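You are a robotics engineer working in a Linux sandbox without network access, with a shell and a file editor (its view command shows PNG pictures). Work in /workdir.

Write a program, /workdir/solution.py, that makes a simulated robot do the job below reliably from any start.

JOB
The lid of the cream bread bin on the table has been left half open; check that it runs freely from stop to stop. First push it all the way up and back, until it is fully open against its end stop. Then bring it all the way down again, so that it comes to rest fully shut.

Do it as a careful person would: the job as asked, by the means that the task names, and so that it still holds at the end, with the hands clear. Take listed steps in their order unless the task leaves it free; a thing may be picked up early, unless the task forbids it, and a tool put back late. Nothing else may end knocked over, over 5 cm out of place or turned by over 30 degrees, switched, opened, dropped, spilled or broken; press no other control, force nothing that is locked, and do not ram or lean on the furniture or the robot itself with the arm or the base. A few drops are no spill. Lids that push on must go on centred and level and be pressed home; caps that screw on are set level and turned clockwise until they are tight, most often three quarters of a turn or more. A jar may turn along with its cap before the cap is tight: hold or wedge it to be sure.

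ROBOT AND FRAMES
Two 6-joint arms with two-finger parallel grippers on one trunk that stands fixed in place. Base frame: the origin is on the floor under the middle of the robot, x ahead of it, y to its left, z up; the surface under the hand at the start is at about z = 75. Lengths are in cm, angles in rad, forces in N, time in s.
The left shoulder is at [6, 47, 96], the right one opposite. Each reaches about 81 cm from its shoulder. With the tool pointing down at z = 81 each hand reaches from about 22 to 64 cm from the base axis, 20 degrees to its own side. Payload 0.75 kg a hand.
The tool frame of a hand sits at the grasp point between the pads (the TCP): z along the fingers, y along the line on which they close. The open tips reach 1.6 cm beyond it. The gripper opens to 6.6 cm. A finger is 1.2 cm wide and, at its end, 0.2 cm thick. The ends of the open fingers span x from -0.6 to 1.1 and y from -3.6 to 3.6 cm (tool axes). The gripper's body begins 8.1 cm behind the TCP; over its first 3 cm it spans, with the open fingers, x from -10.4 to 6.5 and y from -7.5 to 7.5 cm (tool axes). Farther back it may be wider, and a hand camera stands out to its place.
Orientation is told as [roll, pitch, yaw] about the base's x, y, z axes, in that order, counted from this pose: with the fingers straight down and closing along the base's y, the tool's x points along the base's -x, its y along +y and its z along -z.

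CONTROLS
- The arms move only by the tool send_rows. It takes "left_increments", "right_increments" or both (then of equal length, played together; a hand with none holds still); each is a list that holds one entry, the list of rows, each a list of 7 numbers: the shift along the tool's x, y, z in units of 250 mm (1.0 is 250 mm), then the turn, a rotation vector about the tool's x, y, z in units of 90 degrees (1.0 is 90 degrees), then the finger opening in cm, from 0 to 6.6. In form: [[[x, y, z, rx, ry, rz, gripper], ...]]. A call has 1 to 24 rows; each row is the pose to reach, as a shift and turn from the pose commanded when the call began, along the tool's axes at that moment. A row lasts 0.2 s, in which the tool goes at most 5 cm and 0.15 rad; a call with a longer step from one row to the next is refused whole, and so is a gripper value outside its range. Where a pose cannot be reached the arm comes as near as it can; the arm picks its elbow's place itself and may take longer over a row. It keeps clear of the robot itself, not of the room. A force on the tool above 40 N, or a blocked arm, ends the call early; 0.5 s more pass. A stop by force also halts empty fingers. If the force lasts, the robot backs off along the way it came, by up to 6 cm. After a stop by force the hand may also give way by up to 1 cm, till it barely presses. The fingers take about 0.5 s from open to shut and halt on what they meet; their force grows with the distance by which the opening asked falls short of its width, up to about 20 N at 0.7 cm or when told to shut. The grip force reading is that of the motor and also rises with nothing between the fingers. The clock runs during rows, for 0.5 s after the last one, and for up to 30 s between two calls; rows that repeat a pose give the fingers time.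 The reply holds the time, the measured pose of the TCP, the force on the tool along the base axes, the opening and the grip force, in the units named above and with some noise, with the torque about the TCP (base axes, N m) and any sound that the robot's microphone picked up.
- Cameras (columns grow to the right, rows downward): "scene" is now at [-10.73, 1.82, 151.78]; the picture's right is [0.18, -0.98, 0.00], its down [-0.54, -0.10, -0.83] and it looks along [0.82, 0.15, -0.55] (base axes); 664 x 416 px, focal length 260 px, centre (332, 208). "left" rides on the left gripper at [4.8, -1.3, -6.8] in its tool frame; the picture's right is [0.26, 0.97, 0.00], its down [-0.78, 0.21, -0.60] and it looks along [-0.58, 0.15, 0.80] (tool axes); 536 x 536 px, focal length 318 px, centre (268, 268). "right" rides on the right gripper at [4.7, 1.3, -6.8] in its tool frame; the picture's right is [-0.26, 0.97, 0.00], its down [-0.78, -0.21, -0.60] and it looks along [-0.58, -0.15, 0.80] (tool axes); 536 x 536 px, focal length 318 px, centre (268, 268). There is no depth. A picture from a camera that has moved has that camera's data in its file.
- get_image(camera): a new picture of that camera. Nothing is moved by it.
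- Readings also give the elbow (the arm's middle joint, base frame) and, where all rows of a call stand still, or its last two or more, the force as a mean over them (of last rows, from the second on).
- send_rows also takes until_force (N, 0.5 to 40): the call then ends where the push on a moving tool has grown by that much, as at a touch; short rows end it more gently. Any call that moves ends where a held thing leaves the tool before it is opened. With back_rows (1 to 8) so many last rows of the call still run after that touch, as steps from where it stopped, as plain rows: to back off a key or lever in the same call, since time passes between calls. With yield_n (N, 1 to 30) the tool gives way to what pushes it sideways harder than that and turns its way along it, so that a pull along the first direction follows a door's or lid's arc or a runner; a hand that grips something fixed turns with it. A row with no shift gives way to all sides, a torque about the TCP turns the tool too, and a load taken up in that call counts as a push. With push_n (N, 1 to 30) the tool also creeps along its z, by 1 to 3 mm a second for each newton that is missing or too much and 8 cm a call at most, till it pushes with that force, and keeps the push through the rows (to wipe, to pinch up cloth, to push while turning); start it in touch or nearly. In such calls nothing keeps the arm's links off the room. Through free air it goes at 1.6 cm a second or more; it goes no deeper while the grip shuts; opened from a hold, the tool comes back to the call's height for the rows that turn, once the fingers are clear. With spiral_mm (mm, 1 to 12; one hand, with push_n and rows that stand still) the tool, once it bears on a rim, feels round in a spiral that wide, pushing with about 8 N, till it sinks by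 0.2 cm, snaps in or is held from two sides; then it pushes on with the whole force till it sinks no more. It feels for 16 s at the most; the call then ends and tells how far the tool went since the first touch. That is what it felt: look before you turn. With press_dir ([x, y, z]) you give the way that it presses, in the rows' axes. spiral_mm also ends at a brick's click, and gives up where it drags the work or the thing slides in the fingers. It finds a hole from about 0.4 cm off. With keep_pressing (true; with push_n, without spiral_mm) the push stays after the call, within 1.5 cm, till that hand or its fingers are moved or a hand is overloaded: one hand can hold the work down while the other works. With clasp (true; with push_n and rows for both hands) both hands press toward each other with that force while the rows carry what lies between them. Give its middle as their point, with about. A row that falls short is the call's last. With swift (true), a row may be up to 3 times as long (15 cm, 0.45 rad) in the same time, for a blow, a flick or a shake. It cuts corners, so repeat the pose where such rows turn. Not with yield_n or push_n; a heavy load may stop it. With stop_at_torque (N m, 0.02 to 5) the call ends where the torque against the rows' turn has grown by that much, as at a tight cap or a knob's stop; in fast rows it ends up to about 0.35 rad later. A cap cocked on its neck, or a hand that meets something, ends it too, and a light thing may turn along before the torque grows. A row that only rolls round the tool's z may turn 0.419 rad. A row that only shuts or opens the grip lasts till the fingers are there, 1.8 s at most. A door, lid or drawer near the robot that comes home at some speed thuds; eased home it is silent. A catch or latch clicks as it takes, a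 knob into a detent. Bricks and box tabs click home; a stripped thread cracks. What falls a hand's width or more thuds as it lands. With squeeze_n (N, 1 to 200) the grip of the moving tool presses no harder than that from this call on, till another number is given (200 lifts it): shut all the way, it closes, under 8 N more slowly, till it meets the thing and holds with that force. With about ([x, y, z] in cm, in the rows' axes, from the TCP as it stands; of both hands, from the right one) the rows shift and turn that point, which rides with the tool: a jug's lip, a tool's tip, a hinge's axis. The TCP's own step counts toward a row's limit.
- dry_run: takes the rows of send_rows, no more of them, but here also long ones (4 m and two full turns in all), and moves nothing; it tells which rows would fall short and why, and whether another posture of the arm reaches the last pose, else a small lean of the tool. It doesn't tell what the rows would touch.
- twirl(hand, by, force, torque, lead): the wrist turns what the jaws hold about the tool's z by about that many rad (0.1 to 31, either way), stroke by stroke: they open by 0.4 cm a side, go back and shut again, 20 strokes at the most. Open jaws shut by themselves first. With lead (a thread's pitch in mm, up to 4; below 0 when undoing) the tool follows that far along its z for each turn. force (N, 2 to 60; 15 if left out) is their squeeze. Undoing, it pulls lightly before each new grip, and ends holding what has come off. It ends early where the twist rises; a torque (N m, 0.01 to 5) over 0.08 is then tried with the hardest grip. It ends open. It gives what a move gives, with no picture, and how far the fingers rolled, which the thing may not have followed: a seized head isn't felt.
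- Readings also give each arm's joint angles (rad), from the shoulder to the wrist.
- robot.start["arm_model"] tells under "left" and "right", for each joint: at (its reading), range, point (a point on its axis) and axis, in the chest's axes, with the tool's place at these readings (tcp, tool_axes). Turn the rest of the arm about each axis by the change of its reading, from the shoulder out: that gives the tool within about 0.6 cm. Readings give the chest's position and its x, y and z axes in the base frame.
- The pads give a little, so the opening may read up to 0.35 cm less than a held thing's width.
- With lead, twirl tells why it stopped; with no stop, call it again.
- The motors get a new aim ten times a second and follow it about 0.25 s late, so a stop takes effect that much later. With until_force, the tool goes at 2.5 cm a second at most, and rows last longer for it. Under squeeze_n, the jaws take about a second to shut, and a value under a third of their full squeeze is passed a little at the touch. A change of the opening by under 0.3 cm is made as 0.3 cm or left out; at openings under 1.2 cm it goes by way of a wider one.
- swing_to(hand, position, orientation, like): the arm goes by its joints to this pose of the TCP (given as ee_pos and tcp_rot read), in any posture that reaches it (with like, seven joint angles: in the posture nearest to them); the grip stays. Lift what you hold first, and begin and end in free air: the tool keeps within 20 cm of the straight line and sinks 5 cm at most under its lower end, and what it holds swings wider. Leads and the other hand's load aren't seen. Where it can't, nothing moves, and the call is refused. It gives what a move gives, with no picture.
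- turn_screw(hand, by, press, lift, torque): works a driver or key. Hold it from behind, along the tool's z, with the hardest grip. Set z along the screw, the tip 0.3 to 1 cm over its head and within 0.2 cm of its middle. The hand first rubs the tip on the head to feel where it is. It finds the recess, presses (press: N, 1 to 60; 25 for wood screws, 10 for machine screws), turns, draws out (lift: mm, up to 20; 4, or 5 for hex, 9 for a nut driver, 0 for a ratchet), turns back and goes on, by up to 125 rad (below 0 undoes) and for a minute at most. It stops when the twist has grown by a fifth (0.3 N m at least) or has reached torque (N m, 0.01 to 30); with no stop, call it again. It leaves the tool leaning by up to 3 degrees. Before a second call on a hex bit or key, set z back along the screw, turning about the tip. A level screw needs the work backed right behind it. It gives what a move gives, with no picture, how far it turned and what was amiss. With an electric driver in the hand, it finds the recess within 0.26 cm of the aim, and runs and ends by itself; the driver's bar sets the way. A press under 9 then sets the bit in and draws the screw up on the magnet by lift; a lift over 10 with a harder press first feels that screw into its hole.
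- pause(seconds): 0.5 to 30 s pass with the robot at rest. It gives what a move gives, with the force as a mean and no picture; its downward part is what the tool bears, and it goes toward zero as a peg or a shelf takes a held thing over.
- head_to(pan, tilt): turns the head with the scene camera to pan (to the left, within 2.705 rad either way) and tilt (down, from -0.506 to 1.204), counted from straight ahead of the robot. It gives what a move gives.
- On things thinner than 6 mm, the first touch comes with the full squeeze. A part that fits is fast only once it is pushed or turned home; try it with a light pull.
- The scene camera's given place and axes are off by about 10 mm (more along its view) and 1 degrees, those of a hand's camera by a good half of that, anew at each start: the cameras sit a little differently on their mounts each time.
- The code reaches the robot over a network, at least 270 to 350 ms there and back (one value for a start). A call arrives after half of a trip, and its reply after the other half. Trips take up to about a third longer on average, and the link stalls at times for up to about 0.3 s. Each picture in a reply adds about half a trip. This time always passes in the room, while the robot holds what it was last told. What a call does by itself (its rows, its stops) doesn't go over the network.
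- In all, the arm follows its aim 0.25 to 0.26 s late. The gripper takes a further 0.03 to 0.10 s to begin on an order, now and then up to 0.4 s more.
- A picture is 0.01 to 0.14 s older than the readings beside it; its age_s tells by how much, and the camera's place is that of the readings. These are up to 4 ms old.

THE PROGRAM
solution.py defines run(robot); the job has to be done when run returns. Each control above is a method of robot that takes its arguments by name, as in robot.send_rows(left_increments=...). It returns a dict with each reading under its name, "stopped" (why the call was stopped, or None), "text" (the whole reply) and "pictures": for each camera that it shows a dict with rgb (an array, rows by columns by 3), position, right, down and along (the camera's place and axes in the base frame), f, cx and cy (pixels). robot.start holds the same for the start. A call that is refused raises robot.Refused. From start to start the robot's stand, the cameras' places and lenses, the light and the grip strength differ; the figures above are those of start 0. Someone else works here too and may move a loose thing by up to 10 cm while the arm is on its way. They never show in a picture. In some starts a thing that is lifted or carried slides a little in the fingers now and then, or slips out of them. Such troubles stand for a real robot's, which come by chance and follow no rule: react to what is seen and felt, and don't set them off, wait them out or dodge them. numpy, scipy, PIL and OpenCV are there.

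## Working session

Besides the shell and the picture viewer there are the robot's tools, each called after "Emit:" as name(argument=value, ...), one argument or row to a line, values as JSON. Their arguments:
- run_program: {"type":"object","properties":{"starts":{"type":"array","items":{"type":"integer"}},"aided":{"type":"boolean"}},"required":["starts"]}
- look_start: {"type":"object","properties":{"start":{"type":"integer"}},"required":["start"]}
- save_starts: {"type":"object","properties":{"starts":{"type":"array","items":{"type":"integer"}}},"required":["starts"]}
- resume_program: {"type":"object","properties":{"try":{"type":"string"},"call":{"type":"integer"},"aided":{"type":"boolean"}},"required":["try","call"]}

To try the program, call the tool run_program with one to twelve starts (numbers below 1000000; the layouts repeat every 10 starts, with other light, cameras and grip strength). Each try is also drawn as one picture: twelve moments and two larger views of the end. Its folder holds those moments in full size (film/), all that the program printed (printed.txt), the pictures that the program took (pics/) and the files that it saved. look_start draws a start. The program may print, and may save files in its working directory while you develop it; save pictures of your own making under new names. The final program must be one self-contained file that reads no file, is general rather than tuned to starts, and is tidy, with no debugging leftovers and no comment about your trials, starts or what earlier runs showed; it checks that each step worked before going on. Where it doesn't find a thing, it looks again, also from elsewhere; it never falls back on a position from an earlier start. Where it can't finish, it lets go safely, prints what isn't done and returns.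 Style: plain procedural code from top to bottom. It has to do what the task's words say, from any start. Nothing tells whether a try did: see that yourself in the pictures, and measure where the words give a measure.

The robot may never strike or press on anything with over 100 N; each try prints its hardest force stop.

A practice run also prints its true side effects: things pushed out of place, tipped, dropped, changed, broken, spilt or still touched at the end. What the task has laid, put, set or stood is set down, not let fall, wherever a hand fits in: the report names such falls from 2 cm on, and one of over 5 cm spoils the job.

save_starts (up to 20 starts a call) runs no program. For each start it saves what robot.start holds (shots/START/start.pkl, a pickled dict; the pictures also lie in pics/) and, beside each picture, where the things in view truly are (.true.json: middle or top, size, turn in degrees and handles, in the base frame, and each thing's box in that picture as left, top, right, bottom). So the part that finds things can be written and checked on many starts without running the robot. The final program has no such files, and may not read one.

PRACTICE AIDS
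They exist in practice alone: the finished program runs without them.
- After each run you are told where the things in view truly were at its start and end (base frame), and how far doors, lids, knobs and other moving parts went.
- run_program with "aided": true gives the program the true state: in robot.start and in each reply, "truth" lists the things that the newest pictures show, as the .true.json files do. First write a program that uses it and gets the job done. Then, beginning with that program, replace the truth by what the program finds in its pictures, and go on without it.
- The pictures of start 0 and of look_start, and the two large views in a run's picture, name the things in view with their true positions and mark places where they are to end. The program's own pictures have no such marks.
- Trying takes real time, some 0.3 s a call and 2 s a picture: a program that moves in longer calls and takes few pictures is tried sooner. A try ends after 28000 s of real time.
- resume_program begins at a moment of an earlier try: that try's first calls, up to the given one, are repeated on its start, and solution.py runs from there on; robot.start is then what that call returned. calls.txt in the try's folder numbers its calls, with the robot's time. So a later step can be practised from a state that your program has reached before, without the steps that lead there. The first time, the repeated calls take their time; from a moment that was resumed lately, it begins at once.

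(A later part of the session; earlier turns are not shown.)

View /workdir/runs/012_start102/film.png

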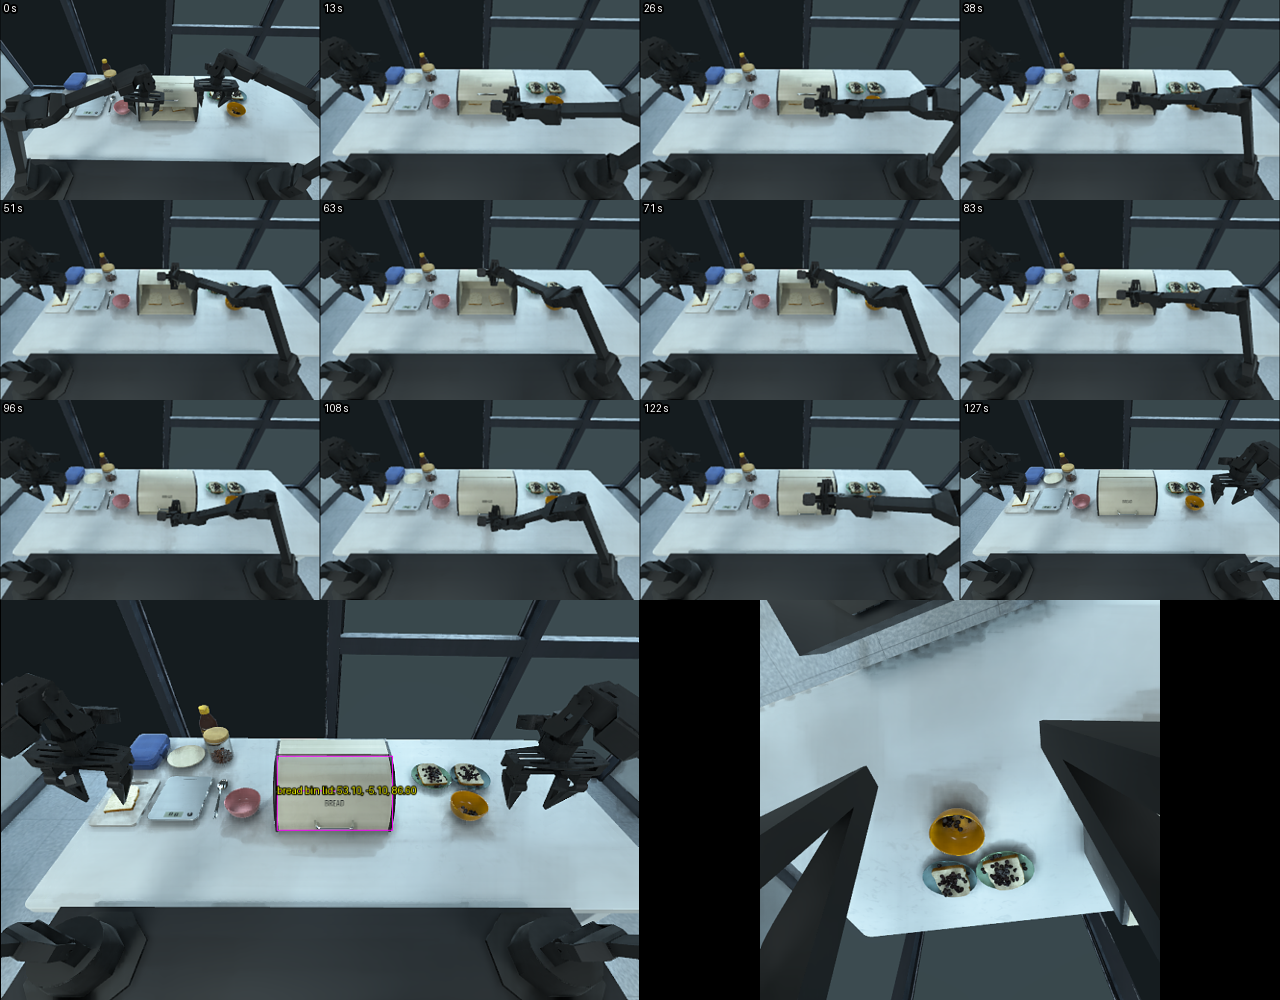

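Emit:
run_program(
  starts=[2310,4871,7452,13693,28144,50725,91306,164887,333418,587239,720961,948572],
)

```text
start 2310: the program ran to its end; ended at 118 s after 72 calls; force stops 0; side effects: none; picture: runs/013_start2310/film.png
truly, at the start (base frame, cm): bread bin lid middle [56.5, -10.0, 91.0], turned to 35.0 degrees (shut 0.0, open 78.0); pink bowl middle [51.5, 20.5, 77.5], turned -90.0 degrees; bread slice middle [56.1, -2.7, 76.6]; bread bin middle [55.1, -10.0, 84.2], turned -90.0 degrees
truly, at the end (base frame, cm): bread bin lid middle [48.4, -10.1, 86.6], turned to -0.0 degrees (shut 0.0, open 78.0); chocolate chip middle [47.8, -58.4, 77.3], turned -26.0 degrees; chocolate chip middle [47.6, -57.2, 76.4], turned -18.0 degrees; chocolate chip middle [48.4, -57.7, 76.9], turned 67.0 degrees; chocolate chip middle [48.9, -54.8, 76.0], turned -25.0 degrees; chocolate chip middle [50.2, -53.3, 76.0], turned -33.0 degrees
truly, parts that move: bread bin lid turns from 0 (shut) to 78 (open) degrees: 35 at the start, -0 to 78 on the way, -0 at the end; kitchen scale tare button slides from 0 (shut) to 2 (open) mm: -0 at the start, -0 to -0 on the way, -0 at the end
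The lid is seen at about 35 degrees.
The lid is seen at about 0 degrees.
Done: the lid ran up to its open stop and back, and rests shut.

start 4871: the program ran to its end; ended at 126 s after 72 calls; force stops 0; side effects: none; picture: runs/013_start4871/film.png
truly, at the start (base frame, cm): bread bin lid middle [51.5, -10.0, 91.0], turned to 35.0 degrees (shut 0.0, open 78.0); bread bin middle [50.1, -10.0, 84.2], turned -90.0 degrees; bread slice middle [51.3, -17.1, 76.6]; pink bowl middle [46.5, 20.5, 77.5], turned -90.0 degrees; bread slice middle [51.1, -2.7, 76.6]; chocolate chip middle [59.0, -47.7, 77.7], turned -166.0 degrees; yellow bowl middle [45.6, -56.3, 77.5], turned -90.0 degrees; chocolate chip middle [41.8, -57.5, 76.7], turned -122.0 degrees; chocolate chip middle [42.7, -56.4, 76.0], turned 175.0 degrees; chocolate chip middle [42.6, -57.2, 76.4], turned -18.0 degrees; chocolate chip middle [60.6, -47.2, 77.7], turned 117.0 degrees; chocolate chip middle [60.1, -47.9, 77.9], turned -147.0 degrees; chocolate chip middle [43.4, -57.7, 76.9], turned 67.0 degrees; chocolate chip middle [45.2, -56.2, 75.9], turned -179.0 degrees; chocolate chip middle [62.3, -43.9, 76.5], turned 127.0 degrees; chocolate chip middle [42.8, -58.4, 77.3], turned -26.0 degrees
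truly, at the end (base frame, cm): bread bin lid middle [43.4, -10.0, 86.6], turned to -0.0 degrees (shut 0.0, open 78.0); kitchen scale tare button middle [42.6, 38.0, 76.9], slid to -0.0 (shut 0.0, open 0.2); chocolate chip middle [41.8, -57.5, 76.7], turned -122.0 degrees; chocolate chip middle [44.1, -53.7, 76.0], turned 12.0 degrees; chocolate chip middle [42.8, -55.3, 76.0], turned -50.0 degrees; chocolate chip middle [42.8, -58.4, 77.3], turned -26.0 degrees; chocolate chip middle [42.6, -57.2, 76.4], turned -18.0 degrees; chocolate chip middle [45.2, -53.3, 76.0], turned -33.0 degrees; chocolate chip middle [43.4, -57.7, 76.9], turned 67.0 degrees; chocolate chip middle [43.9, -54.8, 76.0], turned -25.0 degrees; chocolate chip middle [42.7, -56.4, 76.0], turned 175.0 degrees; yellow bowl middle [45.6, -56.3, 77.5], turned -90.0 degrees; chocolate chip middle [45.2, -56.2, 75.9], turned -179.0 degrees; kitchen scale middle [51.2, 43.5, 75.9], turned -90.0 degrees; chocolate chip middle [44.6, -58.6, 76.2], turned 156.0 degrees; chocolate chip middle [46.2, -56.9, 75.9], turned -94.0 degrees
truly, parts that move: bread bin lid turns from 0 (shut) to 78 (open) degrees: 35 at the start, -0 to 78 on the way, -0 at the end; kitchen scale tare button slides from 0 (shut) to 2 (open) mm: -0 at the start, -0 to -0 on the way, -0 at the end
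The lid is seen at about 35 degrees.
The lid is seen at about 0 degrees.
Done: the lid ran up to its open stop and back, and rests shut.

start 7452: the program ran to its end; ended at 120 s after 73 calls; force stops 0; side effects: none; picture: runs/013_start7452/film.png
truly, at the start (base frame, cm): bread bin lid middle [61.5, -5.0, 91.0], turned to 35.0 degrees (shut 0.0, open 78.0); bread slice middle [61.3, -12.2, 76.6]; bread bin middle [60.1, -5.0, 84.2], turned -90.0 degrees
truly, at the end (base frame, cm): bread bin lid middle [53.2, -5.1, 86.6], turned to -0.0 degrees (shut 0.0, open 78.0)
truly, parts that move: bread bin lid turns from 0 (shut) to 78 (open) degrees: 35 at the start, -0 to 78 on the way, -0 at the end; kitchen scale tare button slides from 0 (shut) to 2 (open) mm: -0 at the start, -0 to -0 on the way, -0 at the end
The lid is seen at about 35 degrees.
The lid is seen at about 0 degrees.
Done: the lid ran up to its open stop and back, and rests shut.

start 13693: the program ran to its end; ended at 121 s after 73 calls; force stops 0; side effects: none; picture: runs/013_start13693/film.png
truly, at the start (base frame, cm): bread bin lid middle [56.5, -10.0, 91.0], turned to 35.0 degrees (shut 0.0, open 78.0); bread bin middle [55.1, -10.0, 84.2], turned -90.0 degrees; bread slice middle [56.3, -17.2, 76.6]; bread slice middle [56.1, -2.7, 76.6]; pink bowl middle [51.5, 20.5, 77.5], turned -90.0 degrees
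truly, at the end (base frame, cm): bread bin lid middle [48.4, -10.0, 86.6], turned to -0.0 degrees (shut 0.0, open 78.0); chocolate chip middle [47.8, -58.4, 77.3], turned -26.0 degrees; chocolate chip middle [48.4, -57.7, 76.9], turned 67.0 degrees; chocolate chip middle [48.9, -54.8, 76.0], turned -25.0 degrees; yellow bowl middle [50.6, -56.4, 77.5], turned -90.0 degrees
truly, parts that move: bread bin lid turns from 0 (shut) to 78 (open) degrees: 35 at the start, -0 to 78 on the way, -0 at the end; kitchen scale tare button slides from 0 (shut) to 2 (open) mm: -0 at the start, -0 to -0 on the way, -0 at the end
The lid is seen at about 35 degrees.
The lid is seen at about 0 degrees.
Done: the lid ran up to its open stop and back, and rests shut.

start 28144: the program ran to its end; ended at 115 s after 69 calls; force stops 0; side effects: none; picture: runs/013_start28144/film.png
truly, at the start (base frame, cm): bread bin lid middle [51.5, -10.0, 91.0], turned to 35.0 degrees (shut 0.0, open 78.0); bread bin middle [50.1, -10.0, 84.2], turned -90.0 degrees; bread slice middle [51.3, -17.1, 76.6]; bread slice middle [51.1, -2.7, 76.6]; pink bowl middle [46.5, 20.5, 77.5], turned -90.0 degrees; chocolate chip middle [59.0, -47.7, 77.7], turned -166.0 degrees; yellow bowl middle [45.6, -56.3, 77.5], turned -90.0 degrees; chocolate chip middle [60.1, -47.9, 77.9], turned -147.0 degrees; chocolate chip middle [41.8, -57.5, 76.7], turned -122.0 degrees; chocolate chip middle [57.5, -49.2, 76.6], turned 155.0 degrees; chocolate chip middle [42.6, -57.2, 76.4], turned -18.0 degrees
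truly, at the end (base frame, cm): bread bin lid middle [42.8, -10.2, 86.6], turned to -0.0 degrees (shut 0.0, open 78.0); kitchen scale tare button middle [42.6, 38.0, 76.9], slid to -0.0 (shut 0.0, open 0.2); chocolate chip middle [41.8, -57.5, 76.7], turned -122.0 degrees; chocolate chip middle [42.8, -55.3, 76.0], turned -50.0 degrees; chocolate chip middle [42.8, -58.4, 77.3], turned -26.0 degrees; chocolate chip middle [42.6, -57.2, 76.4], turned -18.0 degrees; chocolate chip middle [45.2, -53.3, 76.0], turned -33.0 degrees; chocolate chip middle [43.4, -57.7, 76.9], turned 67.0 degrees; chocolate chip middle [43.9, -54.8, 76.0], turned -25.0 degrees; chocolate chip middle [42.7, -56.4, 76.0], turned 175.0 degrees; yellow bowl middle [45.6, -56.3, 77.5], turned -90.0 degrees; chocolate chip middle [45.2, -56.2, 75.9], turned -179.0 degrees; chocolate chip middle [44.6, -58.6, 76.2], turned 156.0 degrees; kitchen scale middle [51.2, 43.5, 75.9], turned -90.0 degrees; chocolate chip middle [46.2, -56.9, 75.9], turned -94.0 degrees; chocolate chip middle [44.8, -59.5, 76.0], turned -21.0 degrees
truly, parts that move: bread bin lid turns from 0 (shut) to 78 (open) degrees: 35 at the start, -0 to 78 on the way, -0 at the end; kitchen scale tare button slides from 0 (shut) to 2 (open) mm: -0 at the start, -0 to -0 on the way, -0 at the end
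The lid is seen at about 35 degrees.
The lid is seen at about 0 degrees.
Done: the lid ran up to its open stop and back, and rests shut.

start 50725: the program ran to its end; ended at 123 s after 74 calls; force stops 0; side effects: none; picture: runs/013_start50725/film.png
truly, at the start (base frame, cm): bread bin lid middle [61.5, -5.0, 91.0], turned to 35.0 degrees (shut 0.0, open 78.0); bread slice middle [61.3, -12.1, 76.6]; bread bin middle [60.1, -5.0, 84.2], turned -90.0 degrees; bread slice middle [61.1, 2.3, 76.6]; pink bowl middle [56.5, 25.5, 77.5], turned -90.0 degrees
truly, at the end (base frame, cm): bread bin lid middle [53.4, -5.0, 86.6], turned to -0.0 degrees (shut 0.0, open 78.0)
truly, parts that move: bread bin lid turns from 0 (shut) to 78 (open) degrees: 35 at the start, -0 to 78 on the way, -0 at the end; kitchen scale tare button slides from 0 (shut) to 2 (open) mm: -0 at the start, -0 to -0 on the way, -0 at the end
The lid is seen at about 34 degrees.
The lid is seen at about 0 degrees.
Done: the lid ran up to its open stop and back, and rests shut.

start 91306: the program ran to its end; ended at 117 s after 71 calls; force stops 0; side effects: none; picture: runs/013_start91306/film.png
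truly, at the start (base frame, cm): bread bin lid middle [56.5, -10.0, 91.0], turned to 35.0 degrees (shut 0.0, open 78.0); pink bowl middle [51.5, 20.5, 77.5], turned -90.0 degrees; bread slice middle [56.1, -2.7, 76.6]; bread bin middle [55.1, -10.0, 84.2], turned -90.0 degrees
truly, at the end (base frame, cm): bread bin lid middle [48.2, -10.1, 86.6], turned to -0.0 degrees (shut 0.0, open 78.0); chocolate chip middle [47.8, -58.4, 77.3], turned -26.0 degrees; chocolate chip middle [48.4, -57.7, 76.9], turned 67.0 degrees; chocolate chip middle [48.9, -54.8, 76.0], turned -25.0 degrees
truly, parts that move: bread bin lid turns from 0 (shut) to 78 (open) degrees: 35 at the start, -0 to 78 on the way, -0 at the end; kitchen scale tare button slides from 0 (shut) to 2 (open) mm: -0 at the start, -0 to -0 on the way, -0 at the end
The lid is seen at about 35 degrees.
The lid is seen at about 0 degrees.
Done: the lid ran up to its open stop and back, and rests shut.

start 164887: the program ran to its end; ended at 119 s after 71 calls; force stops 0; side effects: none; picture: runs/013_start164887/film.png
truly, at the start (base frame, cm): bread bin lid middle [51.5, -10.0, 91.0], turned to 35.0 degrees (shut 0.0, open 78.0); bread slice middle [51.1, -2.7, 76.6]; bread bin middle [50.1, -10.0, 84.2], turned -90.0 degrees; pink bowl middle [46.5, 20.5, 77.5], turned -90.0 degrees; bread slice middle [51.3, -17.2, 76.6]
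truly, at the end (base frame, cm): bread bin lid middle [43.3, -10.1, 86.6], turned to -0.0 degrees (shut 0.0, open 78.0); chocolate chip middle [41.8, -57.5, 76.7], turned -122.0 degrees; chocolate chip middle [42.8, -55.3, 76.0], turned -50.0 degrees; chocolate chip middle [42.8, -58.4, 77.3], turned -26.0 degrees; chocolate chip middle [42.6, -57.2, 76.4], turned -18.0 degrees; chocolate chip middle [45.2, -53.3, 76.0], turned -33.0 degrees; chocolate chip middle [43.9, -54.8, 76.0], turned -25.0 degrees; chocolate chip middle [43.4, -57.7, 76.9], turned 67.0 degrees; chocolate chip middle [42.7, -56.4, 76.0], turned 175.0 degrees; yellow bowl middle [45.6, -56.4, 77.5], turned -90.0 degrees; chocolate chip middle [45.1, -56.2, 75.9], turned -179.0 degrees; kitchen scale middle [51.2, 43.5, 75.9], turned -90.0 degrees; chocolate chip middle [44.5, -58.6, 76.2], turned 156.0 degrees; chocolate chip middle [46.2, -56.9, 75.9], turned -94.0 degrees; pink bowl middle [46.5, 20.5, 77.5], turned -90.0 degrees; chocolate chip middle [47.4, -56.3, 75.9], turned -149.0 degrees
truly, parts that move: bread bin lid turns from 0 (shut) to 78 (open) degrees: 35 at the start, -0 to 78 on the way, -0 at the end; kitchen scale tare button slides from 0 (shut) to 2 (open) mm: -0 at the start, -0 to -0 on the way, -0 at the end
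The lid is seen at about 34 degrees.
The lid is seen at about 0 degrees.
Done: the lid ran up to its open stop and back, and rests shut.

start 333418: the program ran to its end; ended at 120 s after 72 calls; force stops 0; side effects: none; picture: runs/013_start333418/film.png
truly, at the start (base frame, cm): bread bin lid middle [61.5, -5.0, 91.0], turned to 35.0 degrees (shut 0.0, open 78.0); bread slice middle [61.3, -12.1, 76.6]; bread bin middle [60.1, -5.0, 84.2], turned -90.0 degrees; bread slice middle [61.1, 2.3, 76.6]
truly, at the end (base frame, cm): bread bin lid middle [53.2, -5.1, 86.6], turned to -0.0 degrees (shut 0.0, open 78.0)
truly, parts that move: bread bin lid turns from 0 (shut) to 78 (open) degrees: 35 at the start, -0 to 78 on the way, -0 at the end; kitchen scale tare button slides from 0 (shut) to 2 (open) mm: -0 at the start, -0 to -0 on the way, -0 at the end
The lid is seen at about 35 degrees.
The lid is seen at about 0 degrees.
Done: the lid ran up to its open stop and back, and rests shut.

start 587239: the program ran to its end; ended at 118 s after 72 calls; force stops 0; side effects: none; picture: runs/013_start587239/film.png
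truly, at the start (base frame, cm): bread bin lid middle [56.5, -10.0, 91.0], turned to 35.0 degrees (shut 0.0, open 78.0); bread bin middle [55.1, -10.0, 84.2], turned -90.0 degrees; pink bowl middle [51.5, 20.5, 77.5], turned -90.0 degrees; bread slice middle [56.3, -17.1, 76.6]; bread slice middle [56.1, -2.7, 76.6]
truly, at the end (base frame, cm): bread bin lid middle [48.4, -10.0, 86.6], turned to -0.0 degrees (shut 0.0, open 78.0); chocolate chip middle [47.8, -58.4, 77.3], turned -26.0 degrees; chocolate chip middle [48.9, -54.8, 76.0], turned -25.0 degrees; yellow bowl middle [50.6, -56.3, 77.5], turned -90.0 degrees
truly, parts that move: bread bin lid turns from 0 (shut) to 78 (open) degrees: 35 at the start, -0 to 78 on the way, -0 at the end; kitchen scale tare button slides from 0 (shut) to 2 (open) mm: -0 at the start, -0 to -0 on the way, -0 at the end
The lid is seen at about 35 degrees.
The lid is seen at about 0 degrees.
Done: the lid ran up to its open stop and back, and rests shut.

start 720961: the program ran to its end; ended at 117 s after 72 calls; force stops 0; side effects: none; picture: runs/013_start720961/film.png
truly, at the start (base frame, cm): bread bin lid middle [51.5, -10.0, 91.0], turned to 35.0 degrees (shut 0.0, open 78.0); pink bowl middle [46.5, 20.5, 77.5], turned -90.0 degrees; bread bin middle [50.1, -10.0, 84.2], turned -90.0 degrees; bread slice middle [51.3, -17.2, 76.6]; bread slice middle [51.1, -2.7, 76.6]; kitchen scale tare button middle [42.6, 38.0, 76.9], slid to -0.0 (shut 0.0, open 0.2)
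truly, at the end (base frame, cm): bread bin lid middle [43.2, -10.1, 86.6], turned to -0.0 degrees (shut 0.0, open 78.0); kitchen scale tare button middle [42.6, 38.0, 76.9], slid to -0.0 (shut 0.0, open 0.2); chocolate chip middle [41.8, -57.5, 76.7], turned -122.0 degrees; chocolate chip middle [44.1, -53.7, 76.0], turned 12.0 degrees; chocolate chip middle [42.8, -55.3, 76.0], turned -50.0 degrees; chocolate chip middle [42.8, -58.4, 77.3], turned -26.0 degrees; chocolate chip middle [42.6, -57.2, 76.4], turned -18.0 degrees; chocolate chip middle [45.2, -53.3, 76.0], turned -33.0 degrees; chocolate chip middle [43.4, -57.7, 76.9], turned 67.0 degrees; chocolate chip middle [43.9, -54.8, 76.0], turned -25.0 degrees; chocolate chip middle [42.7, -56.4, 76.0], turned 175.0 degrees; yellow bowl middle [45.6, -56.4, 77.5], turned -90.0 degrees; chocolate chip middle [45.1, -56.2, 75.9], turned -179.0 degrees; chocolate chip middle [44.5, -57.4, 75.9], turned -32.0 degrees; kitchen scale middle [51.2, 43.5, 75.9], turned -90.0 degrees; chocolate chip middle [44.5, -58.6, 76.2], turned 156.0 degrees
truly, parts that move: bread bin lid turns from 0 (shut) to 78 (open) degrees: 35 at the start, -0 to 78 on the way, -0 at the end; kitchen scale tare button slides from 0 (shut) to 2 (open) mm: -0 at the start, -0 to -0 on the way, -0 at the end
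The lid is seen at about 35 degrees.
The lid is seen at about 0 degrees.
Done: the lid ran up to its open stop and back, and rests shut.

start 948572: the program ran to its end; ended at 122 s after 73 calls; force stops 0; side effects: none; picture: runs/013_start948572/film.png
truly, at the start (base frame, cm): bread bin lid middle [61.5, -5.0, 91.0], turned to 35.0 degrees (shut 0.0, open 78.0); bread bin middle [60.1, -5.0, 84.2], turned -90.0 degrees; bread slice middle [61.3, -12.2, 76.6]; pink bowl middle [56.5, 25.5, 77.5], turned -90.0 degrees
truly, at the end (base frame, cm): bread bin lid middle [53.2, -5.1, 86.6], turned to -0.0 degrees (shut 0.0, open 78.0)
truly, parts that move: bread bin lid turns from 0 (shut) to 78 (open) degrees: 35 at the start, -0 to 78 on the way, -0 at the end; kitchen scale tare button slides from 0 (shut) to 2 (open) mm: -0 at the start, -0 to -0 on the way, -0 at the end
The lid is seen at about 35 degrees.
The lid is seen at about 0 degrees.
Done: the lid ran up to its open stop and back, and rests shut.
```

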